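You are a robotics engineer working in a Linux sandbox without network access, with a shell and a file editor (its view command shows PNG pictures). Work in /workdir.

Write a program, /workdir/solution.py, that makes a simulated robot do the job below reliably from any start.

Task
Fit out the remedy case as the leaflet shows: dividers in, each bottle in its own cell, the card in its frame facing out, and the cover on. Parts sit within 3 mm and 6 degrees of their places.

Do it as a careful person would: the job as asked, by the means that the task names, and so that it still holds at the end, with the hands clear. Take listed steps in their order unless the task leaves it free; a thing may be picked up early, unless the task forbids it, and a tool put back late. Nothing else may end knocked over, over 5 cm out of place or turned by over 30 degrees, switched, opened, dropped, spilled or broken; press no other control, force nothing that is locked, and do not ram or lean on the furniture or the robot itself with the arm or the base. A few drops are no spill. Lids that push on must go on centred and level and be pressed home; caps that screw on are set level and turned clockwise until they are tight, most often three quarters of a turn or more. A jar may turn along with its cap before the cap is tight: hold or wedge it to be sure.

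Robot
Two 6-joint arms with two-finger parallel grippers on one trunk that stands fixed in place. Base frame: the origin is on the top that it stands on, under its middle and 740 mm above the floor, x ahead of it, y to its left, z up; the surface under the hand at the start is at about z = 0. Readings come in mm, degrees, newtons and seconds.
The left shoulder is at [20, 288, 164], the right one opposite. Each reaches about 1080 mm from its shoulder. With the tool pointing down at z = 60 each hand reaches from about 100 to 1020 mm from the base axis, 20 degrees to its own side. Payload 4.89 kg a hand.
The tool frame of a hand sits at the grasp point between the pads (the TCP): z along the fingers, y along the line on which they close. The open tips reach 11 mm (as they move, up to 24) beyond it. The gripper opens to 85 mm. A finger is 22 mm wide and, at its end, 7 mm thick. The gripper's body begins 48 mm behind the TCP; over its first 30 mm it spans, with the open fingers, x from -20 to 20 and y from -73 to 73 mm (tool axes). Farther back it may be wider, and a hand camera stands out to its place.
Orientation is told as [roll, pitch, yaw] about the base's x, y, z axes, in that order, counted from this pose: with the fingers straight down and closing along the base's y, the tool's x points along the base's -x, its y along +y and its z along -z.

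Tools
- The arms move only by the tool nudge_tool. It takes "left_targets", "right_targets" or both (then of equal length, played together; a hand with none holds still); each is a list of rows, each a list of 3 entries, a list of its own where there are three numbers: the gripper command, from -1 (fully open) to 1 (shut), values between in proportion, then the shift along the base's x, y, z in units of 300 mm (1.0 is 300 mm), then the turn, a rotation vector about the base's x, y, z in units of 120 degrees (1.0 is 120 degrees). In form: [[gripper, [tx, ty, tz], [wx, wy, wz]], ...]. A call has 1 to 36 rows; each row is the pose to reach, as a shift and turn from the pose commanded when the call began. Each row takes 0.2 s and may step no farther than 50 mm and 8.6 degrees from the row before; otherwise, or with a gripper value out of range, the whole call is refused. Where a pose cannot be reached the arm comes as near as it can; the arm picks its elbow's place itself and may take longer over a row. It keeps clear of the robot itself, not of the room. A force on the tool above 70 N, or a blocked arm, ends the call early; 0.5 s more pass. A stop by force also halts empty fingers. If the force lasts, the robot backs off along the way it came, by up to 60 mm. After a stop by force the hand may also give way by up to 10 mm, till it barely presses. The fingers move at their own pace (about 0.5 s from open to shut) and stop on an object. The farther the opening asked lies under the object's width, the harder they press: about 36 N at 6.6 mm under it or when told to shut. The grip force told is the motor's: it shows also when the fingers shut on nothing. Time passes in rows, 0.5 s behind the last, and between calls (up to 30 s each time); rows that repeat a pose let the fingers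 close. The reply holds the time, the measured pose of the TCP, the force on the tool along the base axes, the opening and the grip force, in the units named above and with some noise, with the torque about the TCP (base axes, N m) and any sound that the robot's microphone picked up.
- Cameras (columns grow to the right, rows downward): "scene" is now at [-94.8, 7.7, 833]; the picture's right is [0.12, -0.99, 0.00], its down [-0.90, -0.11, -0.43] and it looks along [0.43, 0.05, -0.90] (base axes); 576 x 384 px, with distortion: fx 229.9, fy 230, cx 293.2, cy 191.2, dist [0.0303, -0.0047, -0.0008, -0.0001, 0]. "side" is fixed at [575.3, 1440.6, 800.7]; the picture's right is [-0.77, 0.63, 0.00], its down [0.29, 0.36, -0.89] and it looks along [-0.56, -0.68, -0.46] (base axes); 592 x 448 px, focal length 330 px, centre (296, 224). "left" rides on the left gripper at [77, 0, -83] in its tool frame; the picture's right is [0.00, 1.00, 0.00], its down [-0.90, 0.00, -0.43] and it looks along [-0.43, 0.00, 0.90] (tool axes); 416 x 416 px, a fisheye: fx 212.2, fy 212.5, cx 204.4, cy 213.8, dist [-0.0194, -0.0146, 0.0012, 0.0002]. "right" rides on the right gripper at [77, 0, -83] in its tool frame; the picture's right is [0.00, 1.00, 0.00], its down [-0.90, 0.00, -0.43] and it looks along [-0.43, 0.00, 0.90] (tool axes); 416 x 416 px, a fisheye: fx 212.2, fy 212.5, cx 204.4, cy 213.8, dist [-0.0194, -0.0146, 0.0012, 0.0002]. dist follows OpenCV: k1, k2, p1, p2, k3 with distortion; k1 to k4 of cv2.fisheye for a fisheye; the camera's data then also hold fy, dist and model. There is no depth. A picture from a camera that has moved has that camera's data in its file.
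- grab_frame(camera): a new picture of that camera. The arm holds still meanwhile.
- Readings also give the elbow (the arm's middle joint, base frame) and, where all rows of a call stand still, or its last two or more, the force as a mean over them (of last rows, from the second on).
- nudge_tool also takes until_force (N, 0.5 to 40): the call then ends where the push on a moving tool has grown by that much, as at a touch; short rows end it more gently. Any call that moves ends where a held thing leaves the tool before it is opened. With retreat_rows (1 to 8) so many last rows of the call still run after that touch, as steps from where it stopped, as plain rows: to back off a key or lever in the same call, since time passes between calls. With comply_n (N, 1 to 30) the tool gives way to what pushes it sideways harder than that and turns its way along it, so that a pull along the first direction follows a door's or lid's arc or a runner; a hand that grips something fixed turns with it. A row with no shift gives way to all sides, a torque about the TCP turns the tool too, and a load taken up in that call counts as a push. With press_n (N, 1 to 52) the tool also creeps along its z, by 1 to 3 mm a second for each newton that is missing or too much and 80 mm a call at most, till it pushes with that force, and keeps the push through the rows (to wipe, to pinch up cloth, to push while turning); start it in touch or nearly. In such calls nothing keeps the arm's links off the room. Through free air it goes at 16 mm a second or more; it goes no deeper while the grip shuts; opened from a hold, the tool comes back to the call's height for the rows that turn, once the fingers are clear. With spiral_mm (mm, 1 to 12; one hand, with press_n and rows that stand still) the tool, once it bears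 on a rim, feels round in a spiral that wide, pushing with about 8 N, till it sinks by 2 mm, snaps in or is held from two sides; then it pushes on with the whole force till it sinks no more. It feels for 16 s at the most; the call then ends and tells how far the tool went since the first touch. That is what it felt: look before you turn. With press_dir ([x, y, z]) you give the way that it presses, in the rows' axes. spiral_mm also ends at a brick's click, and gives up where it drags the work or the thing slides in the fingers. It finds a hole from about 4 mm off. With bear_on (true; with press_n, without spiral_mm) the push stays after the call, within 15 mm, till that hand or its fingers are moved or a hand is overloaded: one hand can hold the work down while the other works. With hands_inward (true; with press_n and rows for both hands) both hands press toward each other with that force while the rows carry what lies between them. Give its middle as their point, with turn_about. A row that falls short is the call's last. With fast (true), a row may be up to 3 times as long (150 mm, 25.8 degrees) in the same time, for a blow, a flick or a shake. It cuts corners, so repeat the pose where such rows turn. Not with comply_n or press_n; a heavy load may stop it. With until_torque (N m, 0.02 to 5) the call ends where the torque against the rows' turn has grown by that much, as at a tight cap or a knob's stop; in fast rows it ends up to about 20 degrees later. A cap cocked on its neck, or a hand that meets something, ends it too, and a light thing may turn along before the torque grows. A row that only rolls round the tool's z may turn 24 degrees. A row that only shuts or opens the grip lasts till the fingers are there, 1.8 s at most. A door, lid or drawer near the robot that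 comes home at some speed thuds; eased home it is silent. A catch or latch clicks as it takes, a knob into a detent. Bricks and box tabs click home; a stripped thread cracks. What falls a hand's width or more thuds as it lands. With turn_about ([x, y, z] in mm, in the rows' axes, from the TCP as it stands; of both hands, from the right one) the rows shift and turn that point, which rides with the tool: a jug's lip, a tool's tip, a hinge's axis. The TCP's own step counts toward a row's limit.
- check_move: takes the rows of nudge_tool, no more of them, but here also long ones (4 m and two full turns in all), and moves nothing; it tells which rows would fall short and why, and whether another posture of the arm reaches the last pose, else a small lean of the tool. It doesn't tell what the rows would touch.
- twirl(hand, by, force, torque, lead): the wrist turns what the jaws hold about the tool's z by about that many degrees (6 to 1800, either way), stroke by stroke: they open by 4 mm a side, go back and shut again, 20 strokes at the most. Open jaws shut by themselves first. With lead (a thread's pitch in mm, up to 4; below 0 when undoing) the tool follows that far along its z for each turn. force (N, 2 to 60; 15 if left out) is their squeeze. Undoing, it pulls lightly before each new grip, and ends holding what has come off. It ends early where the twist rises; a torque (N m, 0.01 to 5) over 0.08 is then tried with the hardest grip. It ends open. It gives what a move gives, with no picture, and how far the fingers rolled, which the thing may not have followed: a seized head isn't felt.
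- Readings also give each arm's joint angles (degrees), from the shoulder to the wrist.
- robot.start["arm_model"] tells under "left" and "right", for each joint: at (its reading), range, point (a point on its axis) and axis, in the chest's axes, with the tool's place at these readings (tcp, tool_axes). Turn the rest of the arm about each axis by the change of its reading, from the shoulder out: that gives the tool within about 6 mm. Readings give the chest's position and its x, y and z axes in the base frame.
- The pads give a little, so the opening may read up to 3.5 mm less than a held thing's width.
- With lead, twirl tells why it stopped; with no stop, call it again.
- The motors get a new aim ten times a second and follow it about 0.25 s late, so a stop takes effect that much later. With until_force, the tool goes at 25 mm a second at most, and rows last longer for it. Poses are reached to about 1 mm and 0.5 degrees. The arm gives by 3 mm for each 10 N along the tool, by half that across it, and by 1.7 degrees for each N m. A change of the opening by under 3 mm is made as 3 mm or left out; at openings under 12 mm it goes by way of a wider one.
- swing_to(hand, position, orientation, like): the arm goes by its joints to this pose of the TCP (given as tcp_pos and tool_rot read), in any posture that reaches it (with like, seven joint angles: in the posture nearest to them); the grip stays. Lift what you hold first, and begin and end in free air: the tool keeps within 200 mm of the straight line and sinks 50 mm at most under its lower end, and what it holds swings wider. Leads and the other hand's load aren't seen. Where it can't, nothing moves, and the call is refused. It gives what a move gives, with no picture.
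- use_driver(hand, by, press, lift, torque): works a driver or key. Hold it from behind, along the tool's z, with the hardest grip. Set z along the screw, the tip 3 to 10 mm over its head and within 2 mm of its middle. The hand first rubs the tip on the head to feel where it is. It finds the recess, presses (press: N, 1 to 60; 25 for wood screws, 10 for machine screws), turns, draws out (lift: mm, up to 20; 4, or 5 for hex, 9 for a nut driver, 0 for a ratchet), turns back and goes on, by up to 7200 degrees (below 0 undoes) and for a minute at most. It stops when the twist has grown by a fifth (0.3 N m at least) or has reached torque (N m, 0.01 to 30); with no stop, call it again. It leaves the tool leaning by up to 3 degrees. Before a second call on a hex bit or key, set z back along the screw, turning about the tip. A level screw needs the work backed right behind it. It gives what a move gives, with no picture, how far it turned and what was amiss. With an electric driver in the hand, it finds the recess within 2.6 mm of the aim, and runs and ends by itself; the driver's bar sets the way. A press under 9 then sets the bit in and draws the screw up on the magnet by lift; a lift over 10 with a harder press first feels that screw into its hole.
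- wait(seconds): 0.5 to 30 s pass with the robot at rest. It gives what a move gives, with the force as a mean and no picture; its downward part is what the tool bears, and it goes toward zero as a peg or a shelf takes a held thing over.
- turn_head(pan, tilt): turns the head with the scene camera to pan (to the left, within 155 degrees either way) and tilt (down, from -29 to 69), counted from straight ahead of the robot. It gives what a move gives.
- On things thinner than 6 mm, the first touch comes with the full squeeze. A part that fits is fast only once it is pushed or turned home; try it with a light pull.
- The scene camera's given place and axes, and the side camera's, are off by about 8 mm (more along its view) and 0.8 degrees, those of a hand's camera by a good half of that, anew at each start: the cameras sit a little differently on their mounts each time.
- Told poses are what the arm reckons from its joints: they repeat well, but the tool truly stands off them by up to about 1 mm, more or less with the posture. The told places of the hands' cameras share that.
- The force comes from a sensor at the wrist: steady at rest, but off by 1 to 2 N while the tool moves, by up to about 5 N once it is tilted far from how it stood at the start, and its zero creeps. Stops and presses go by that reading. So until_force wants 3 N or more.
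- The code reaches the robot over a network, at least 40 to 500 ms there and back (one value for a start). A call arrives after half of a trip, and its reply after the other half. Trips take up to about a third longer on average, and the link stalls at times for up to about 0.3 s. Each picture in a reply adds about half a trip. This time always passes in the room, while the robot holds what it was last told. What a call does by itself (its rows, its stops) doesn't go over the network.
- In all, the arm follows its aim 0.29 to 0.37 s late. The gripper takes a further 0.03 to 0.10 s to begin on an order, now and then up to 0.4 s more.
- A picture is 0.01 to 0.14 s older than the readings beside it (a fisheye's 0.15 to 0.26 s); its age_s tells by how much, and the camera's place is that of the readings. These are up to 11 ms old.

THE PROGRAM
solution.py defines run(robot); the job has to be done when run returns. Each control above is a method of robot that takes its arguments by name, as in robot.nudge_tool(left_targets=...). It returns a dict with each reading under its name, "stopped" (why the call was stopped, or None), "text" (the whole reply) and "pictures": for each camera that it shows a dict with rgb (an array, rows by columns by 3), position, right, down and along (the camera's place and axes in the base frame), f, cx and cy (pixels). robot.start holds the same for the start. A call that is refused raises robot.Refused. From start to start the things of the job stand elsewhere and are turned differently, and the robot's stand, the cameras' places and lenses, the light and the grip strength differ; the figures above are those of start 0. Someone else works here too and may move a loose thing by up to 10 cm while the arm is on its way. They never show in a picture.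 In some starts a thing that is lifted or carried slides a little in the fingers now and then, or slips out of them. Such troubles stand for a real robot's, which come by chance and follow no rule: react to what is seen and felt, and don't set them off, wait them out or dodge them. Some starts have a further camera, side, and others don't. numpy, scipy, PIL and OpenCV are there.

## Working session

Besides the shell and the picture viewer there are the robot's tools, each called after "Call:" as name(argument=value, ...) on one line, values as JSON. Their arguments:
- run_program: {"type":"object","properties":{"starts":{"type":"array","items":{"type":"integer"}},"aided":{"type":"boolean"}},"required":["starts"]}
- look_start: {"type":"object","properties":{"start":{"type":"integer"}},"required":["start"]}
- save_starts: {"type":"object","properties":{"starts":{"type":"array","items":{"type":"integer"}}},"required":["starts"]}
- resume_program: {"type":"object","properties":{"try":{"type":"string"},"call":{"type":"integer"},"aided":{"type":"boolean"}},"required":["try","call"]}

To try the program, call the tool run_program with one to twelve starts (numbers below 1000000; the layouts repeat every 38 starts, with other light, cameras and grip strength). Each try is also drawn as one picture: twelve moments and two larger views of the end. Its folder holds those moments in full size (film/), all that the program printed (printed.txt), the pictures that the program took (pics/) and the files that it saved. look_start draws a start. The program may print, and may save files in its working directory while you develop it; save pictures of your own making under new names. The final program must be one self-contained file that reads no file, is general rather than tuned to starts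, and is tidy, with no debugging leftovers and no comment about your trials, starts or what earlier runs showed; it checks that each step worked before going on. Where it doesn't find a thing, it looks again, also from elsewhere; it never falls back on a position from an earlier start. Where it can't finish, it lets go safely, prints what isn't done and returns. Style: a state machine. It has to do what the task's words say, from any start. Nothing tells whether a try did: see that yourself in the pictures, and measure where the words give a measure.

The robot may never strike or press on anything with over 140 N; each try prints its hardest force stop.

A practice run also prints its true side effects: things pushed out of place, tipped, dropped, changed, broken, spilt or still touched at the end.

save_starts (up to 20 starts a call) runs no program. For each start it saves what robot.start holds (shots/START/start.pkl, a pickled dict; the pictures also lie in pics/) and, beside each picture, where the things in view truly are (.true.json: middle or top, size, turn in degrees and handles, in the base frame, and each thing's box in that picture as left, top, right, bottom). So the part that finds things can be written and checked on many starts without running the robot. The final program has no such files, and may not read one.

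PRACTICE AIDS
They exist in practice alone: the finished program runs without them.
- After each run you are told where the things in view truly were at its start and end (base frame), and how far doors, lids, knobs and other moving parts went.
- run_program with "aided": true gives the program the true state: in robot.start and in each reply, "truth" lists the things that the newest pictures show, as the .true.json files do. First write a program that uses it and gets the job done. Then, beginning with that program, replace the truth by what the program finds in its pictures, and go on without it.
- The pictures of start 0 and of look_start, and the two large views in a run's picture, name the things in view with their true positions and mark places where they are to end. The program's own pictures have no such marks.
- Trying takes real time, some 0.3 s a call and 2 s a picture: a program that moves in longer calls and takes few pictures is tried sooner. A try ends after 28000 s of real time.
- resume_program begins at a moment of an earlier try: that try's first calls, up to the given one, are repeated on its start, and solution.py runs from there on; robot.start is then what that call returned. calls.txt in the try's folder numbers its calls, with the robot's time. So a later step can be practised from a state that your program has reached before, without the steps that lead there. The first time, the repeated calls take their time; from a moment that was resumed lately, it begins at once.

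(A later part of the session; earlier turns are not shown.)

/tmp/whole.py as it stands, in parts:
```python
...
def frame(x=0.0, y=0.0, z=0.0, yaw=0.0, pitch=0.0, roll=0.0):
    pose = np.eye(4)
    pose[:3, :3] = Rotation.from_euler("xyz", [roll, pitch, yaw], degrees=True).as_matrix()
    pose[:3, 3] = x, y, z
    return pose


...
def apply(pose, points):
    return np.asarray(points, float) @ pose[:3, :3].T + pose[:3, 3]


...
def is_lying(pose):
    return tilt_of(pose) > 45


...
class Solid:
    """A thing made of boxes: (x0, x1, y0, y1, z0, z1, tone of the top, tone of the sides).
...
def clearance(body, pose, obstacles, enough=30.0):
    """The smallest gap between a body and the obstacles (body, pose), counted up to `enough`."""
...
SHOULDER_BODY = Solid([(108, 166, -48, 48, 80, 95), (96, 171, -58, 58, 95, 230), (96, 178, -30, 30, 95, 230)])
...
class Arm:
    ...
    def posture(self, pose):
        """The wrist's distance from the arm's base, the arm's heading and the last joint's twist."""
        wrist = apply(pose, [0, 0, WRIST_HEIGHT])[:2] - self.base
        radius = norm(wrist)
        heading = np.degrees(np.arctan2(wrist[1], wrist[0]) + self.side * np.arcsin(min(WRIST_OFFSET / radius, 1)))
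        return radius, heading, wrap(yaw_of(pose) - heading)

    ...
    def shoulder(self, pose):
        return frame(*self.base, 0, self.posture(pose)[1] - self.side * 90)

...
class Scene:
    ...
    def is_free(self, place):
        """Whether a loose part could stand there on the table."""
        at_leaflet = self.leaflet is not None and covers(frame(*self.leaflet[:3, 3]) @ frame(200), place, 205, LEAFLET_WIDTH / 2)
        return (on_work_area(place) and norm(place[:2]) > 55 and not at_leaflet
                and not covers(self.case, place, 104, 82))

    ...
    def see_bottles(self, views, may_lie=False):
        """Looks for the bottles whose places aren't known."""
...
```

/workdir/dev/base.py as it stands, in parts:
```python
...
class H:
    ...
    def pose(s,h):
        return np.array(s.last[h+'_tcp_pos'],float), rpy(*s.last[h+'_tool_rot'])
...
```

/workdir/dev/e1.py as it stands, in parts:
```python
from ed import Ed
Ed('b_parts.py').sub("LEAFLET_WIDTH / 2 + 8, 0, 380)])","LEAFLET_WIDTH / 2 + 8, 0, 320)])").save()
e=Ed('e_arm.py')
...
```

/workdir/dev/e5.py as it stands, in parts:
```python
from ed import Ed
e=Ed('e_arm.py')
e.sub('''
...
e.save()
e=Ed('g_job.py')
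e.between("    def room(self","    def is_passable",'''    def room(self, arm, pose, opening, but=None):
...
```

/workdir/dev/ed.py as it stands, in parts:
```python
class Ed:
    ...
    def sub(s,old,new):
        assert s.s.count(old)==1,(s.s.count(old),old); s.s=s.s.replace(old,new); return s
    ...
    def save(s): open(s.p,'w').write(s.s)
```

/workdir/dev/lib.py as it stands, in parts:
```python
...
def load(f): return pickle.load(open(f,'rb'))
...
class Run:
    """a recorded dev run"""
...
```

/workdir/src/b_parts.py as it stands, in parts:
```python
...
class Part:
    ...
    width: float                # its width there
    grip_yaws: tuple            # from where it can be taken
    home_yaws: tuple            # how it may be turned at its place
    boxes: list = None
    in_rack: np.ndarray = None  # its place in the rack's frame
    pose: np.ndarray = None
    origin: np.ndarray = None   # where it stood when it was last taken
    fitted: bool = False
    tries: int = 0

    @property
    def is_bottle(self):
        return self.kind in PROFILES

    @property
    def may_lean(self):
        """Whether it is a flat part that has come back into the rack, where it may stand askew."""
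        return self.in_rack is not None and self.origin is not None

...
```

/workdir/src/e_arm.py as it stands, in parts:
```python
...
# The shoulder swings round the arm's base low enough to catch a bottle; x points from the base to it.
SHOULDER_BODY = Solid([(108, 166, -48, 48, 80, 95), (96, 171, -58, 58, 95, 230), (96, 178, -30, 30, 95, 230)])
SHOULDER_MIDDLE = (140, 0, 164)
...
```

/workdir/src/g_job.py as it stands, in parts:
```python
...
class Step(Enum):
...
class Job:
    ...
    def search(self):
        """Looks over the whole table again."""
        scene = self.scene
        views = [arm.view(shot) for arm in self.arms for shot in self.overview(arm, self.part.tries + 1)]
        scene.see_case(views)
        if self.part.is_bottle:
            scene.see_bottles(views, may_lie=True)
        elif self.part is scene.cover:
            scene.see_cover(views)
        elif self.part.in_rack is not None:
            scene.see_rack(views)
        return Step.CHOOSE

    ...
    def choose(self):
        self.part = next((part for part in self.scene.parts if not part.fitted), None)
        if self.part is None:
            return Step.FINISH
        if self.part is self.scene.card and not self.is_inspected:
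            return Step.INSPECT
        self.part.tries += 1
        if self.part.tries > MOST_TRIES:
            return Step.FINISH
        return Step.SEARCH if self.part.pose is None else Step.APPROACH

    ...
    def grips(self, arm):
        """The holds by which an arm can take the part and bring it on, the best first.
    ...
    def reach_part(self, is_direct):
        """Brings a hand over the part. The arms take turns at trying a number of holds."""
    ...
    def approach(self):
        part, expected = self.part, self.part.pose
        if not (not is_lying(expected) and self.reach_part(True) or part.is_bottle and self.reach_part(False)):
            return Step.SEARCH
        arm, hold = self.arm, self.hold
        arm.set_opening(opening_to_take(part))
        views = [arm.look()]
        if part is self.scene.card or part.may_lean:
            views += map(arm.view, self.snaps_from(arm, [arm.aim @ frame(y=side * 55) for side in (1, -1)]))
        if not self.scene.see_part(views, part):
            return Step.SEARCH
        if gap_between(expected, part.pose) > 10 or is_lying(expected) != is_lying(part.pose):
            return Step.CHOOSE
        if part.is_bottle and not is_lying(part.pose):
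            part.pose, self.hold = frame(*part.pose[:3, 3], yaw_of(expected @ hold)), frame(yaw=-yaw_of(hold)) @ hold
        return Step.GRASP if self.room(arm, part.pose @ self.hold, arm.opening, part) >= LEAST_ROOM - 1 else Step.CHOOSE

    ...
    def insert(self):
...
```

```bash
cd /workdir; cat dev/build.py dev/lib.py dev/log.py dev/ed.py; cat dev/drop4.py; ls dev
```

```text
"""build.py clean | dev [stop=NAME] [resume=RUN:CALL] [code=...]"""
import glob,sys,pickle
src=''.join(open(f).read() for f in sorted(glob.glob('/workdir/src/[a-y]_*.py')))
if sys.argv[1]!='clean':
    opts=''
    for a in sys.argv[2:]:
        k,v=a.split('=',1)
        if k=='stop': opts+=f'STOP_AFTER = {v!r}\n'
        if k=='code': opts+=open(v).read()+'\n'
        if k=='resume':
            run,call=v.split(':'); rec,states=pickle.load(open(f'/workdir/runs/{run}/rec.pkl','rb'))
            st=[s for s in states if s[0]==int(call)][-1]; print('resume at',st[:2])
            opts+=f'RESUME = {st!r}\nRESUME_START = { {k:v for k,v in rec[0][2].items() if k in ("arm_model","chest position","chest axes")}!r}\n'
    src+=open('/workdir/dev/tail.py').read().replace('#OPTIONS',opts)
open('/workdir/solution.py','w').write(src)
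compile(src,'solution.py','exec')
import glob,pickle,sys,time,json,os
import numpy as np
np.set_printoptions(precision=2,suppress=True,linewidth=200)
_src=''.join(open(f).read() for f in sorted(glob.glob('/workdir/src/[a-y]_*.py')))
open('/tmp/whole.py','w').write(_src); sys.path.insert(0,'/tmp')
from whole import *
from PIL import Image
def load(f): return pickle.load(open(f,'rb'))
def save(im,f): Image.fromarray(np.ascontiguousarray(np.clip(im,0,255).astype(np.uint8))).save(f)
def tile(ims,cols):
    ims=[i if i.ndim==3 else np.dstack([i]*3) for i in ims]
    h=max(i.shape[0] for i in ims); w=max(i.shape[1] for i in ims)
    M=np.zeros((h*((len(ims)+cols-1)//cols),w*cols,3),np.uint8)
    for j,i in enumerate(ims): M[(j//cols)*h:(j//cols)*h+i.shape[0],(j%cols)*w:(j%cols)*w+i.shape[1]]=np.clip(i,0,255)
    return M
def campose(d):
    c=np.eye(4); u,_,vt=np.linalg.svd(np.array([d['right'],d['down'],d['along']],float).T); c[:3,:3]=u@vt; c[:3,3]=d['position']; return c
def dataview(s,n,mount=None):
    m=load(f'/workdir/runs/008_start{s}/meta.pkl'); d=load(f'/workdir/runs/008_start{s}/{n}.pkl')
    h,(p,R),o=m['reads'][n]; tool=np.eye(4); tool[:3,:3]=R@np.diag([-1.,1,-1]); tool[:3,3]=p
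    bias=np.mean([np.array(load(f'/workdir/runs/008_start{s}/{k}.pkl')['position'])-r[1][0]-r[1][1]@[77,0,-82.6] for k,r in m['reads'].items() if r[0]==h],0)
    c=shifted(campose(d),-bias)
    return View(d,c if mount is None else c@mount,[(finger_screen(o),tool)],np.mean([np.median(load(f'/workdir/runs/008_start{s}/{n[0]}_s{i}.pkl')['rgb'][40:220,90:326].reshape(-1,3),0) for i in (0,1)],0))
def truth(s): return load(f'/workdir/runs/008_start{s}/meta.pkl')['truth']
def truecase(s):
    t=truth(s)[0]; return frame(*t['centre'][:2],0,t['yaw'])@frame(0,4)
def xyy(T): return np.array([T[0,3],T[1,3],yaw_of(T)])
def six(T): return np.r_[T[:3,3],Rotation.from_matrix(T[:3,:3]).as_rotvec(degrees=True)]
def overlay(v,solid,pose,k=4,size=None,pad=14):
    pts,found,n,st=match_edges(v,solid,pose,2)
    im=cv2.resize(v.rgb,None,fx=k,fy=k,interpolation=cv2.INTER_CUBIC); im=np.clip(im*(200/np.percentile(im,99)),0,255).astype(np.uint8)
    px=v.project(apply(pose,pts))
    for p,q,s in zip(px,found,st):
        ok=s>0.03 and norm(p-q)<1
        cv2.circle(im,tuple(np.round((p+0.5)*k-0.5).astype(int)),1,(0,255,255) if ok else (255,0,255),-1)
    c=v.project(pose[None,:3,3]) if not len(px) else px
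    a=np.maximum((c.min(0)-pad)*k,0).astype(int); b=((c.max(0)+pad)*k).astype(int)
    return np.rot90(im[a[1]:b[1],a[0]:b[0]],2)
STARTS=[1,3,5,14,16,20,22,23,24,35]
import whole
class Run:
    """a recorded dev run"""
    def __init__(s,name):
        s.dir=f'/workdir/runs/{name}'; s.rec,s.states=load(s.dir+'/rec.pkl')
    def state(s,n): return pickle.loads([x for x in s.states if x[0]<n][-1][2])
    def after(s,n): return pickle.loads([x for x in s.states if x[0]>=n][0][2])
    def rgb(s,n): return cv2.imread(s.dir+'/p%04d.png'%n)[...,::-1]
    def job(s,n,after=False):
        """the job as at the state in which call n was made, with the arms' readings of then"""
        class R: start=s.rec[0][2]; Refused=Exception
        job=Job(R()); st=s.after(n) if after else s.state(n)
        for p,d in zip(job.scene.parts,st['parts']): vars(p).update({k:v for k,v in d.items() if k in ('pose','fitted','tries','in_rack','origin')})
        vars(job.scene).update(st['scene'])
        for a,d in zip(job.arms,st['arms']): vars(a).update(d)
        job.arm=job.arms[st['arm']]; job.part=job.scene.parts[st['part']] if st['part'] is not None else None
        vars(job).update(st['job'])
        last=[r for r in s.rec[:n+1] if r[2] and 'left_tcp_pos' in r[2]][-1][2]
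        for a in job.arms: a.read(last); a.aim=a.pose
        return job
    def view(s,n,job=None):
        job=job or s.job(n); cam=s.rec[n][1]['camera']; arm=job.arms[cam=='right']
        if arm.table_colour is None:
            st=s.after(n)['arms'][cam=='right']; arm.table_colour,arm.mount,arm.camera_offsets=st['table_colour'],st['mount'],st['camera_offsets']
        pic=dict(s.rec[n][2]['pictures'][cam],rgb=s.rgb(n))
        class R:
            def grab_frame(self,camera): return {'pictures':{cam:pic}}
        arm.robot=R(); return arm.look()
    def truth(s,n): return [r for r in s.rec[:n+1] if r[2] and 'truth' in r[2]][-1][2]['truth']
def big(rgb,k=2): return np.rot90(cv2.resize(np.ascontiguousarray(rgb),None,fx=k,fy=k,interpolation=cv2.INTER_CUBIC),2)
def joined(first,second,n):
    """a resumed run with the calls of the run that it came from"""
    a,b=Run(first),Run(second); b.rec=a.rec[:n+1]+b.rec[1:]; return b
"""log.py RUN [from] [to] [regex]: a run's log without repeats"""
import sys,re
lines=open(f'/workdir/runs/{sys.argv[1]}/log.txt').read().split('\n')
a=int(sys.argv[2]) if len(sys.argv)>2 else 0; b=int(sys.argv[3]) if len(sys.argv)>3 else 10**6
pat=sys.argv[4] if len(sys.argv)>4 else '.'
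n=0; fails=0
for l in lines:
    m=re.match(r'\s+#(\d+)',l)
    if m: n=int(m.group(1))
    if not a<=n<=b or not re.search(pat,l): continue
    if 'check fails' in l:
        fails+=1
        if fails>2: continue
        l=l[:170]
    elif fails>2: print('  (%d failed checks)'%fails); fails=0
    else: fails=0
    if 'grab_frame' in l and pat=='.': l=l.split()[0]+' pic'
    print(re.sub(r'\.0\b','',l.replace(', ',',').replace("{'until_force': ","uf").strip())[:230])
class Ed:
    def __init__(s,name): s.p='/workdir/src/'+name; s.s=open(s.p).read()
    def sub(s,old,new):
        assert s.s.count(old)==1,(s.s.count(old),old); s.s=s.s.replace(old,new); return s
    def between(s,a,b,new):
        assert s.s.count(a)==1,(s.s.count(a),a); i=s.s.index(a); j=s.s.index(b,i) if b else len(s.s); s.s=s.s[:i]+new+s.s[j:]; return s
    def save(s): open(s.p,'w').write(s.s)
# test hook: lets some parts fall, to practise the recovery
_DROP = {"short divider 3": 105, "yellow dropper bottle": 80, "red spray bottle": 80, "green pill bottle": 80}
_lift = Job.lift
def _dropping_lift(self, extra=0):
    h = _DROP.pop(self.part.name, None)
    if h is None: return _lift(self, extra)
    arm = self.arm
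    arm.follow([raised(arm.aim, h)], 15)
    if self.part.is_bottle:
        a = 25 if self.part.kind == "pill" else 42
        for pose in (arm.aim @ frame(pitch=s * a) for s in ((1, -1) if arm.posture(arm.aim)[0] > 500 else (-1, 1))):
            if self.is_passable(arm, pose, self.hold) and arm.can_follow([pose]): arm.follow([pose]); break
    arm.set_opening(self.part.width + 16 if self.part.is_bottle else 10); arm.follow([raised(arm.aim, 60)]); arm.set_opening(0)
    _log("     DROPPED", self.part.name, [(t["centre"], t["tilt"]) for t in arm.robot.grab_frame(camera=arm.name)["truth"] if t["tilt"] > 2])
Job.lift = _dropping_lift
base.py
build.py
corr0L.npy
drop.py
drop2.py
drop3.py
drop4.py
e1.py
e2.py
e3.py
e4.py
e5.py
ed.py
errs.py
events.py
exp1.py
geo.py
lib.py
log.py
mounts.pkl
rel.py
show.py
sumry.py
surveys.pkl
t1.py
t10.py
t11.py
t12.py
t13.py
t14.py
t15.py
t16.py
t17.py
t18.py
t19.py
t2.py
t20.py
t21.py
t22.py
t23.py
t24.py
t25.py
t26.py
t27.py
t28.py
t29.py
t3.py
t30.py
t31.py
t32.py
t33.py
t34.py
t35.py
t36.py
t37.py
t38.py
t39.py
t4.py
t40.py
t41.py
t42.py
t43.py
t44.py
t45.py
t46.py
t47.py
t5.py
t6.py
t7.py
t8.py
t9.py
tail.py
```

```bash
cd /workdir; cat dev/tail.py; python3 dev/log.py 025_start2 170 200 | head -60
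```

```text
# ======================================================== development only
import pickle, sys, time, traceback, warnings
warnings.filterwarnings("ignore", "Gimbal")
_LOG = open("log.txt", "w")
_REC = []
def _log(*a):
    _LOG.write(" ".join(str(x) for x in a) + "\n"); _LOG.flush()
def _six(T):
    if T is None: return None
    return np.round(np.r_[T[:3, 3], Rotation.from_matrix(T[:3, :3]).as_euler("xyz", degrees=True)], 1).tolist()
class _Spy:
    def __init__(s, robot):
        s.r, s.start, s.Refused, s.n, s.job, s.truth = robot, robot.start, robot.Refused, 0, None, {}
        _REC.append(("start", {}, {k: v for k, v in robot.start.items() if k != "pictures"}))
    def __getattr__(s, name):
        def call(**kw):
            s.n += 1
            try:
                reply = getattr(s.r, name)(**kw)
            except s.r.Refused as e:
                _log("  #%d %s REFUSED %s" % (s.n, name, e)); _REC.append((name, kw, None)); raise
            lean = {k: v for k, v in reply.items() if k != "pictures"}
            if reply.get("pictures"):
                lean["pictures"] = {c: {k: v for k, v in p.items() if k != "rgb"} for c, p in reply["pictures"].items()}
                for c, p in reply["pictures"].items():
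                    cv2.imwrite("p%04d.png" % s.n, np.ascontiguousarray(p["rgb"][..., ::-1]))
            _REC.append((name, kw, lean))
            h = "left" if "left_targets" in kw else "right"
            if name == "nudge_tool":
                extra = {k: v for k, v in kw.items() if "targets" not in k}
                _log("  #%d %.0fs %s rows %d %s pos %s rot %s F %s T %s w %s %s" % (s.n, reply["time_s"], h[0], len(kw[h + "_targets"]), extra or "", reply[h + "_tcp_pos"], reply[h + "_tool_rot"],
                     reply[h + "_contact_force"], reply[h + "_wrist_torque"], reply[h + "_grip_width"], ("STOP " + reply["stopped"]) if reply["stopped"] else ""),
                     *["%s=%s" % (k, v) for k, v in reply.items() if "sound" in k or "heard" in k or "micro" in k])
            elif name == "check_move":
                if any("short" in k for k in reply): _log("  #%d check fails: %s" % (s.n, reply["text"][:300].replace("\n", " ")))
            else:
                _log("  #%d %s" % (s.n, name))
            if name == "grab_frame" and "truth" in reply and s.job and s.job.holding:
                a = s.job.arm; near = min(reply["truth"], key=lambda t: norm(apply(a.pose, [0, 0, -30]) - t["centre"]))
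                if norm(apply(inv(a.pose), near["centre"])[:2]) < 25: _log("     held", near["name"][:14], np.round(apply(inv(a.pose), near["centre"]), 1).tolist(), "tilt", near["tilt"])
            if "truth" in reply:
                for i, t in enumerate(reply["truth"]):
                    if "divider" in t["name"]: continue
                    old = s.truth.get(t["name"])
                    own = s.job and s.job.holding and norm(s.job.arm.pose[:2, 3] - t["centre"][:2]) < 40 and t["centre"][2] > 30 and "case" not in t["name"]
                    if old and not own and norm(np.subtract(old["centre"], t["centre"])) > 1.8:
                        _log("     TRUTH %s %s yaw %s -> %s yaw %s tilt %s" % (t["name"], old["centre"], old["yaw"], t["centre"], t["yaw"], t["tilt"]))
                    s.truth[t["name"]] = t
            return reply
        return call
_fit_model = fit_model
def fit_model(views, models, pose, *a, **k):
    fit = _fit_model(views, models, pose, *a, **k)
    f = sys._getframe(1)
    while f.f_code.co_name in ("<listcomp>", "best_fit", "fit_case", "<genexpr>"): f = f.f_back
    _log("     fit %s q %.2f n %d at %s moved %s" % (f.f_code.co_name, fit.quality, fit.count, _six(fit.pose), _six(inv(pose) @ fit.pose)))
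    return fit
def _trace(name):
    inner = getattr(Job, name)
    def outer(self):
        t = time.process_time()
        _log("%s %s" % (name.upper(), self.part.name if self.part and name != "choose" else ""))
        _STATES.append((self.arm.robot.n, name, pickle.dumps(_state(self))))
        step = inner(self)
        if time.process_time() - t > 6: _log("     cpu %.1f" % (time.process_time() - t))
        if name == "check" and STOP_AFTER and self.part.name == STOP_AFTER: return Step.DONE
        return step
    setattr(Job, name, outer)
_STATES = []
def _state(job):
    sc = job.scene
    return dict(parts=[{k: v for k, v in vars(p).items() if k not in ("looks", "body", "boxes")} for p in sc.parts],
                scene={k: v for k, v in vars(sc).items() if k not in ("parts", "card", "cover", "bottles")},
                arms=[{k: v for k, v in vars(a).items() if k != "robot"} for a in job.arms], arm=job.arms.index(job.arm),
                part=sc.parts.index(job.part) if job.part else None,
                job={k: v for k, v in vars(job).items() if k not in ("arms", "arm", "scene", "part")})
def _restore(job, st):
    for p, d in zip(job.scene.parts, st["parts"]): vars(p).update({k: v for k, v in d.items() if k in ("pose", "fitted", "tries", "in_rack", "origin") or k not in vars(p)})
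    vars(job.scene).update(st["scene"])
    for a, d in zip(job.arms, st["arms"]): vars(a).update(d)
    job.arm = job.arms[st["arm"]]; job.part = job.scene.parts[st["part"]] if st["part"] is not None else None
    vars(job).update(st["job"])
for _s in Step:
    if _s is not Step.DONE: _trace(_s.name.lower())
STOP_AFTER = None
RESUME = None
#OPTIONS
def run(robot):
    t0 = time.time(); job = None
    if RESUME:
        n, name, blob = RESUME
        robot.start.update({k: v for k, v in RESUME_START.items() if k not in robot.start})
    spy = _Spy(robot)
    try:
        job = spy.job = Job(spy)
        if RESUME:
            spy.n = n; _restore(job, pickle.loads(blob)); step = Step[name.upper()]
            while step is not Step.DONE: step = getattr(job, step.name.lower())()
        else:
            job.run()
    except Exception:
        _log(traceback.format_exc()); print(traceback.format_exc()[-600:])
    pickle.dump((_REC, _STATES), open("rec.pkl", "wb"))
    print("calls", spy.n, "real %.0f cpu %.0f" % (time.time() - t0, time.process_time()), "tries", "".join(str(min(p.tries, 9)) for p in job.scene.parts))
#171 381s l rows 9  pos [469.8,59.9,300] rot [0.2,-0.1,0.1] F [0.4,-0.1,0.4] T [0.01,0.08,0.03] w 20.9
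#172 pic
#174 384s l rows 7  pos [330,60.5,330] rot [0,10,0.1] F [-0.1,-0.1,0.3] T [0.01,-0.03,0.03] w 20.9
#175 pic
#177 389s l rows 13  pos [450,286.2,600.3] rot [-0.2,0.1,0.1] F [-0.1,-1.7,-0.4] T [0.22,0,0.03] w 20.9
#179 393s r rows 11  pos [329.8,-330,329.6] rot [0.1,9.8,-0.1] F [0,-0.2,-0.4] T [0.04,0.04,-0.01] w 85.1
TRUTH yarrow dropper bottle [121,-242,52] yaw -17 -> [123,-242,52] yaw -17 tilt 3
#180 pic
#182 396s r rows 7  pos [470.1,-329.6,300.1] rot [0,0,-0.1] F [-0.7,0.4,-0.1] T [-0.06,-0.08,0.01] w 85.1
TRUTH yarrow dropper bottle [123,-241,52] yaw -17 -> [121,-242,51] yaw -17 tilt 0
#183 pic
#185 400s r rows 8  pos [469.5,-130,300.4] rot [0.1,0,-0.1] F [0,0,0.1] T [0,-0.01,0.02] w 85.1
#186 pic
#188 403s r rows 7  pos [330.3,-130.1,330.2] rot [0,9.9,-0.1] F [-0.2,-0.4,-0.3] T [0.08,0.01,-0.03] w 85.1
#189 pic
fit see_case q 0.62 n 5143 at [316.4,156.8,0,0,0,-87.7] moved [-1.6,-1.6,0,0,0,0.3]
fit see_rack q 0.26 n 426 at [282.3,367.8,0,0,0,-77] moved [-0.7,-1.3,0,0,0,-0.8]
fit see_rack q 0.26 n 426 at [282.3,367.8,0,0,0,-77] moved [-0.7,-1.3,0,0,0,-0.8]
cpu 7.6
CHOOSE
SEARCH short divider 3
#191 415s r rows 12  pos [450.4,-286.1,599.8] rot [-0.2,0.2,-0.1] F [-0.3,0.3,-0.4] T [-0.04,-0.01,-0.01] w 85.1
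#193 418s l rows 11  pos [330.5,329.7,329.9] rot [0,9.6,0.2] F [0.7,-0.2,0.2] T [0.01,0.11,0.03] w 20.9
#194 pic
#196 422s l rows 7  pos [470.3,330,299.5] rot [0,0.1,-0.1] F [-0.8,-0.6,1] T [0.07,-0.11,0.05] w 20.9
#197 pic
#199 426s l rows 9  pos [470.5,109.8,300.6] rot [0,0.1,-0.1] F [0.9,-0.9,0.7] T [0.14,0.14,0.02] w 20.9
#200 pic
```

```bash
cd /workdir; cat > dev/t48.py <<'E'
from lib import *
r=Run('025_start2')
job=r.job(179); arm=job.arms[1]
print(r.rec[179][2]['right_joint angles'], r.rec[179][2]['right_elbow'], arm.posture(arm.pose))
for p in job.scene.bottles:
    if p.pose is not None and norm(p.pose[:2,3]-arm.base)<260:
        sh=arm.shoulder(arm.pose)
        print(p.name,p.pose[:3,3], apply(inv(sh),p.pose[:3,3]), clearance(SHOULDER_BODY,sh,[(p.body,p.pose)]))
        print('true',apply(inv(sh),[121,-242,0]))
for n,rec in enumerate(r.rec):
    if rec[0]=='nudge_tool' and 'right_targets' in rec[1] and rec[2] and n<420:
        j=rec[2]['right_joint angles']
        if j[0]>-8: print(n,j,rec[2]['right_tcp_pos'])
E
cd dev; python3 t48.py; grep -n "TRUTH" ../runs/025_start2/log.txt | head -20
```

```text
[-8.4, -27.1, 0.0, 110.9, 74.0, 91.4, -8.2] [-130.9, -385.0, 542.0] (np.float64(323.4217057440824), np.float64(-8.410379605288037), np.float64(8.293358638589211))
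red dropper bottle [ 122.37 -240.54    0.  ] [186.62 -35.26   0.  ] 4.5977862060914845
true [184.98 -34.11   0.  ]
2 [0.0, -1.4, 0.0, 51.3, 50.1, 89.9, 0.0] [449.8, -285.7, 599.7]
18 [1.0, -24.2, 0.0, 109.2, 75.0, 89.7, 1.0] [330.2, -280.1, 329.6]
21 [0.9, -10.5, 0.0, 106.2, 95.6, 90.1, 0.9] [470.2, -280.0, 300.3]
24 [25.1, 3.6, 0.0, 93.1, 96.6, 90.0, 25.1] [469.7, -79.9, 299.4]
27 [30.5, -6.8, 0.0, 97.1, 81.8, 84.9, 30.1] [330.1, -80.4, 330.6]
30 [49.6, 19.7, 0.0, 95.5, 115.0, 90.1, 94.3] [345.9, 121.1, 155.1]
33 [55.1, 27.1, 0.0, 73.2, 100.1, 90.0, 0.0] [337.8, 213.4, 229.7]
36 [60.6, 22.9, 0.0, 90.9, 113.7, 90.1, -94.6] [249.3, 189.2, 155.4]
39 [0.0, -1.4, 0.0, 51.3, 50.1, 90.0, 0.1] [450.4, -286.1, 599.8]
182 [-6.2, -12.5, 0.0, 107.9, 95.4, 90.0, -6.1] [470.1, -329.6, 300.1]
185 [19.8, -0.8, 0.0, 97.6, 96.8, 89.9, 19.9] [469.5, -130.0, 300.4]
188 [24.6, -11.8, 0.0, 101.2, 80.4, 85.9, 24.4] [330.3, -130.1, 330.2]
191 [0.1, -1.0, 0.0, 50.8, 49.5, 90.2, 0.2] [450.4, -286.1, 599.8]
207 [0.9, -24.6, 0.0, 109.5, 75.3, 89.7, 1.0] [329.7, -280.0, 329.7]
210 [0.9, -10.5, 0.0, 106.4, 95.8, 90.1, 1.0] [470.0, -280.3, 299.5]
213 [25.2, 3.6, 0.0, 93.1, 96.6, 90.0, 25.3] [469.7, -79.7, 300.1]
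216 [30.5, -6.7, 0.0, 97.1, 81.7, 84.9, 29.9] [330.0, -80.4, 329.9]
219 [0.0, -1.4, 0.0, 51.2, 50.0, 90.1, -0.2] [449.9, -286.3, 600.0]
235 [10.0, -20.7, 0.0, 107.2, 76.8, 88.5, 9.8] [330.1, -229.8, 330.1]
238 [7.5, -7.8, 0.0, 104.1, 96.2, 89.9, 7.4] [469.9, -230.2, 300.1]
241 [29.8, 8.2, 0.0, 88.0, 96.2, 89.8, 29.7] [470.1, -29.4, 300.3]
244 [35.9, -1.2, 0.0, 92.1, 82.7, 84.4, 35.4] [330.0, -30.0, 329.6]
247 [0.0, -1.2, 0.0, 50.9, 49.7, 90.0, -0.1] [450.3, -285.8, 600.1]
266 [-6.2, -12.5, 0.0, 107.9, 95.3, 90.0, -6.2] [469.9, -329.9, 299.9]
269 [19.7, -0.6, 0.0, 97.4, 96.7, 89.9, 19.7] [470.3, -129.9, 300.3]
272 [24.7, -11.8, 0.0, 101.2, 80.5, 86.1, 24.3] [330.4, -130.1, 330.1]
275 [0.0, -1.2, 0.0, 51.0, 49.7, 90.0, -0.1] [450.1, -285.7, 599.8]
291 [1.0, -24.3, 0.0, 109.3, 75.2, 89.8, 1.1] [330.1, -280.3, 329.9]
294 [0.7, -10.5, 0.0, 106.3, 95.6, 89.8, 0.8] [470.1, -280.1, 299.8]
297 [25.1, 3.4, 0.0, 93.4, 97.0, 90.0, 25.3] [469.9, -80.2, 299.8]
300 [30.5, -6.8, 0.0, 97.2, 82.0, 84.9, 30.3] [330.2, -80.3, 329.9]
303 [0.1, -1.1, 0.0, 50.9, 49.6, 90.1, 0.3] [449.8, -285.6, 599.9]
319 [9.8, -20.6, 0.0, 107.2, 76.6, 88.2, 9.8] [330.0, -229.8, 330.4]
322 [7.7, -7.7, 0.0, 104.0, 96.0, 90.1, 7.4] [469.9, -230.0, 299.9]
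325 [30.0, 8.1, 0.0, 88.0, 96.2, 90.2, 29.8] [470.0, -29.5, 300.5]
328 [35.7, -1.4, 0.0, 92.3, 82.8, 84.2, 35.1] [330.3, -30.2, 330.1]
331 [-0.1, -1.3, 0.0, 51.1, 49.9, 89.8, -0.2] [449.9, -286.1, 599.8]
350 [-6.3, -12.7, 0.0, 108.1, 95.5, 89.9, -6.3] [469.7, -330.0, 300.0]
353 [19.8, -0.8, 0.0, 97.6, 97.0, 89.9, 19.8] [469.9, -129.7, 300.1]
356 [24.4, -11.7, 0.0, 101.2, 80.3, 85.8, 24.1] [330.4, -130.4, 329.7]
359 [0.1, -1.2, 0.0, 51.0, 49.8, 90.1, 0.0] [450.4, -285.8, 600.2]
375 [1.2, -24.2, 0.0, 109.2, 75.0, 90.0, 1.2] [329.8, -280.3, 329.8]
378 [0.7, -10.6, 0.0, 106.3, 95.6, 89.7, 0.6] [469.7, -280.0, 300.3]
381 [25.1, 3.7, 0.0, 93.0, 96.5, 89.9, 25.1] [469.7, -79.6, 300.2]
384 [30.6, -6.7, 0.0, 97.1, 81.9, 85.1, 30.3] [330.4, -80.0, 330.2]
387 [0.0, -1.2, 0.0, 51.0, 49.8, 90.1, 0.0] [450.1, -286.0, 600.1]
403 [9.9, -20.7, 0.0, 107.3, 76.8, 88.4, 9.7] [329.9, -230.0, 329.4]
406 [7.7, -7.8, 0.0, 104.0, 96.3, 90.1, 7.7] [470.3, -229.8, 299.9]
409 [29.9, 8.2, 0.0, 88.1, 96.1, 90.1, 29.9] [469.7, -30.1, 300.2]
412 [35.7, -1.3, 0.0, 92.2, 82.7, 84.2, 35.3] [330.2, -30.6, 330.2]
415 [0.0, -1.1, 0.0, 50.9, 49.6, 90.0, 0.1] [449.8, -285.7, 600.0]
83:     TRUTH walnut remedy case [311.0, 159.0, 24.0] yaw -87.0 -> [310.0, 157.0, 24.0] yaw -87.0 tilt 0
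164:     TRUTH walnut remedy case [310.0, 157.0, 24.0] yaw -87.0 -> [312.0, 157.0, 24.0] yaw -87.0 tilt 0
205:     TRUTH walnut remedy case [312.0, 157.0, 24.0] yaw -87.0 -> [314.0, 157.0, 24.0] yaw -87.0 tilt 0
251:     TRUTH yarrow dropper bottle [121.0, -242.0, 52.0] yaw -17.0 -> [123.0, -242.0, 52.0] yaw -17.0 tilt 3
254:     TRUTH yarrow dropper bottle [123.0, -241.0, 52.0] yaw -17.0 -> [121.0, -242.0, 51.0] yaw -17.0 tilt 0
325:     TRUTH yarrow dropper bottle [121.0, -242.0, 52.0] yaw -17.0 -> [124.0, -242.0, 52.0] yaw -17.0 tilt 4
328:     TRUTH yarrow dropper bottle [123.0, -242.0, 52.0] yaw -17.0 -> [121.0, -242.0, 51.0] yaw -17.0 tilt 0
399:     TRUTH yarrow dropper bottle [121.0, -242.0, 52.0] yaw -17.0 -> [123.0, -242.0, 52.0] yaw -17.0 tilt 3
402:     TRUTH yarrow dropper bottle [123.0, -242.0, 52.0] yaw -17.0 -> [121.0, -242.0, 51.0] yaw -17.0 tilt 0
473:     TRUTH yarrow dropper bottle [121.0, -242.0, 52.0] yaw -17.0 -> [124.0, -242.0, 52.0] yaw -17.0 tilt 3
476:     TRUTH yarrow dropper bottle [123.0, -242.0, 52.0] yaw -17.0 -> [121.0, -242.0, 51.0] yaw -17.0 tilt 0
```

```bash
cd /workdir/dev; cat > t49.py <<'E'
from lib import *
S=load('surveys.pkl')
NEW=Solid([(108, 166, -48, 48, 80, 95), (96, 171, -58, 58, 95, 230), (96, 186, -42, 42, 95, 230)])
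def ranges(hs):
    if not hs: return ''
    return f'{min(hs)}..{max(hs)}'
for k in sorted(S):
    run,call=S[k]; job=Run(run).job(call+1)
    for arm in job.arms:
        for p in job.scene.bottles:
            if p.pose is None: continue
            d=norm(p.pose[:2,3]-arm.base)
            if d<215:
                out=[]
                for B in (SHOULDER_BODY,NEW):
                    hs=[h for h in range(-180,180,2) if clearance(B,frame(*arm.base,0,h-arm.side*90),[(p.body,p.pose)],10)<=0]
                    out.append(ranges(hs))
                if any(out): print(k,arm.name,p.name,p.pose[:2,3].round(),round(d),out)
E
python3 t49.py
```

```text
0 right red dropper bottle [ 174. -313.] 156 ['-70..-24', '-70..-24']
2 right red dropper bottle [ 121. -243.] 187 ['', '-32..-6']
8 right blue dropper bottle [ 207. -317.] 179 ['-74..-36', '-74..-36']
15 right green dropper bottle [ 206. -375.] 152 ['-96..-50', '-96..-50']
29 right blue dropper bottle [ 145. -265.] 177 ['-48..-8', '-48..-8']
34 right blue dropper bottle [ 221. -352.] 175 ['-88..-46', '-88..-46']
36 right green dropper bottle [ 151. -313.] 141 ['-66..-14', '-66..-14']
37 right green spray bottle [ 193. -334.] 158 ['-76..-38', '-76..-38']
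```

```bash
cd /workdir/dev; cat > /tmp/e.py <<'E'
import sys; sys.path.insert(0,'/workdir/dev')
from ed import Ed
Ed('e_arm.py').sub("(96, 178, -30, 30, 95, 230)","(96, 186, -42, 42, 95, 230)").save()
Ed('b_parts.py').sub("    tries: int = 0\n","    tries: int = 0\n    delays: int = 0             # how often there was no room to take it\n").save()
g=Ed('g_job.py')
g.sub('''        self.part = next((part for part in self.scene.parts if not part.fitted), None)
        if self.part is None:
            return Step.FINISH
''','''        """Takes the parts in their order; a bottle that is hemmed in waits until the others are gone."""
        waiting = [part for part in self.scene.parts if not part.fitted]
        if not waiting:
            return Step.FINISH
        bottles = itertools.takewhile(lambda part: part.is_bottle, waiting)
        self.part = min(bottles, key=lambda part: part.delays, default=waiting[0])
''')
g.sub('''        if not (not is_lying(expected) and self.reach_part(True) or part.is_bottle and self.reach_part(False)):
            return Step.SEARCH
''','''        if not (not is_lying(expected) and self.reach_part(True) or part.is_bottle and self.reach_part(False)):
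            part.delays += 1
            if part.is_bottle and part.delays > 1 and self.scene.is_free(expected[:3, 3]):
                part.pose = None
            return Step.SEARCH
''')
g.save()
E
python3 /tmp/e.py; cat > t50.py <<'E'
from lib import *
S=load('surveys.pkl')
for k in sorted(S)[int(sys.argv[1])::2]:
    run,call=S[k]; job=Run(run).job(call+1); sc=job.scene
    for p in sc.parts[:17]: p.pose=sc.case@p.home; p.fitted=True; p.in_rack=None
    out=[]
    t=time.time()
    for p in sc.bottles:
        job.part=p; job.is_direct=True; job.holding=False
        n=[len(list(itertools.islice(job.grips(a),2))) for a in job.arms]
        out.append(''.join(map(str,n)))
    print(k,' '.join(out),round(time.time()-t),flush=True)
E
(timeout 550 python3 t50.py 0 > /tmp/o0 &  timeout 550 python3 t50.py 1 > /tmp/o1; wait); cat /tmp/o0 /tmp/o1 | sort -n
```

```text
0 22 22 22 22 22 22 22 22 22 22 22 22 26
1 22 22 22 22 22 22 22 22 22 22 22 22 26
2 22 22 22 22 22 22 22 22 22 22 22 22 22
3 22 22 22 22 22 22 22 22 22 22 22 12 23
4 22 22 22 22 22 22 22 22 22 22 22 22 25
5 22 22 22 22 22 22 22 22 22 22 22 22 20
6 22 22 22 22 22 22 22 22 22 22 22 22 29
7 22 22 22 22 22 22 22 22 22 22 22 22 26
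8 22 22 22 22 22 22 22 22 22 22 22 22 30
9 22 22 22 22 22 22 22 22 22 22 22 22 25
10 22 22 22 22 22 22 22 22 22 22 22 22 26
11 22 22 22 22 22 22 22 22 22 22 22 22 25
12 22 22 22 22 22 22 22 22 22 22 22 22 26
13 22 22 22 22 22 22 22 22 22 22 22 22 27
14 22 22 22 22 22 22 22 22 22 22 22 22 26
15 22 22 22 22 22 22 22 22 22 22 22 22 23
17 22 22 22 22 22 22 22 22 22 22 22 22 26
18 22 22 22 22 22 22 22 22 22 22 22 22 28
19 22 22 22 22 22 22 22 22 22 22 22 22 27
21 22 22 22 22 22 22 22 22 22 22 22 22 28
22 22 22 22 22 22 22 22 22 22 22 22 22 24
25 22 22 22 22 22 22 22 22 22 22 22 22 25
26 22 22 22 22 22 22 22 22 22 22 22 22 29
27 22 22 22 22 22 22 22 22 22 22 22 22 29
28 22 22 22 22 22 22 22 22 22 22 22 22 26
29 22 22 22 22 22 22 22 22 22 22 22 22 27
30 22 22 22 22 22 22 22 22 22 22 22 22 25
31 22 22 22 22 22 22 22 22 22 22 22 22 25
32 22 22 22 22 22 22 22 22 22 22 22 22 25
33 22 22 22 22 22 22 22 22 22 22 22 22 25
34 22 22 22 22 22 22 22 22 22 22 22 22 22
35 22 22 22 22 22 22 22 22 22 22 22 22 23
36 22 22 22 22 22 22 22 22 22 22 22 22 21
37 22 22 22 22 22 22 22 22 22 22 22 22 28
```

```bash
cd /workdir; cat > /tmp/e.py <<'E'
import sys; sys.path.insert(0,'/workdir/dev')
from ed import Ed
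Ed('b_parts.py').sub("# how often there was no room to take it","# how often it was put off for the sake of the others").save()
g=Ed('g_job.py')
g.sub('''            scene.see_bottles(views, may_lie=True)
''','''            scene.see_bottles(views, may_lie=True)
            self.part.delays += self.part.pose is None and self.part.tries > 2
''')
g.sub("a bottle that is hemmed in waits until the others are gone.","a bottle that is hemmed in or hidden waits until the others are gone.")
g.save()
E
python3 /tmp/e.py; sed 's/"short divider 3": 105, //' dev/drop4.py > dev/drop5.py; python3 dev/build.py dev code=dev/drop5.py
```

```text
(no output)
```

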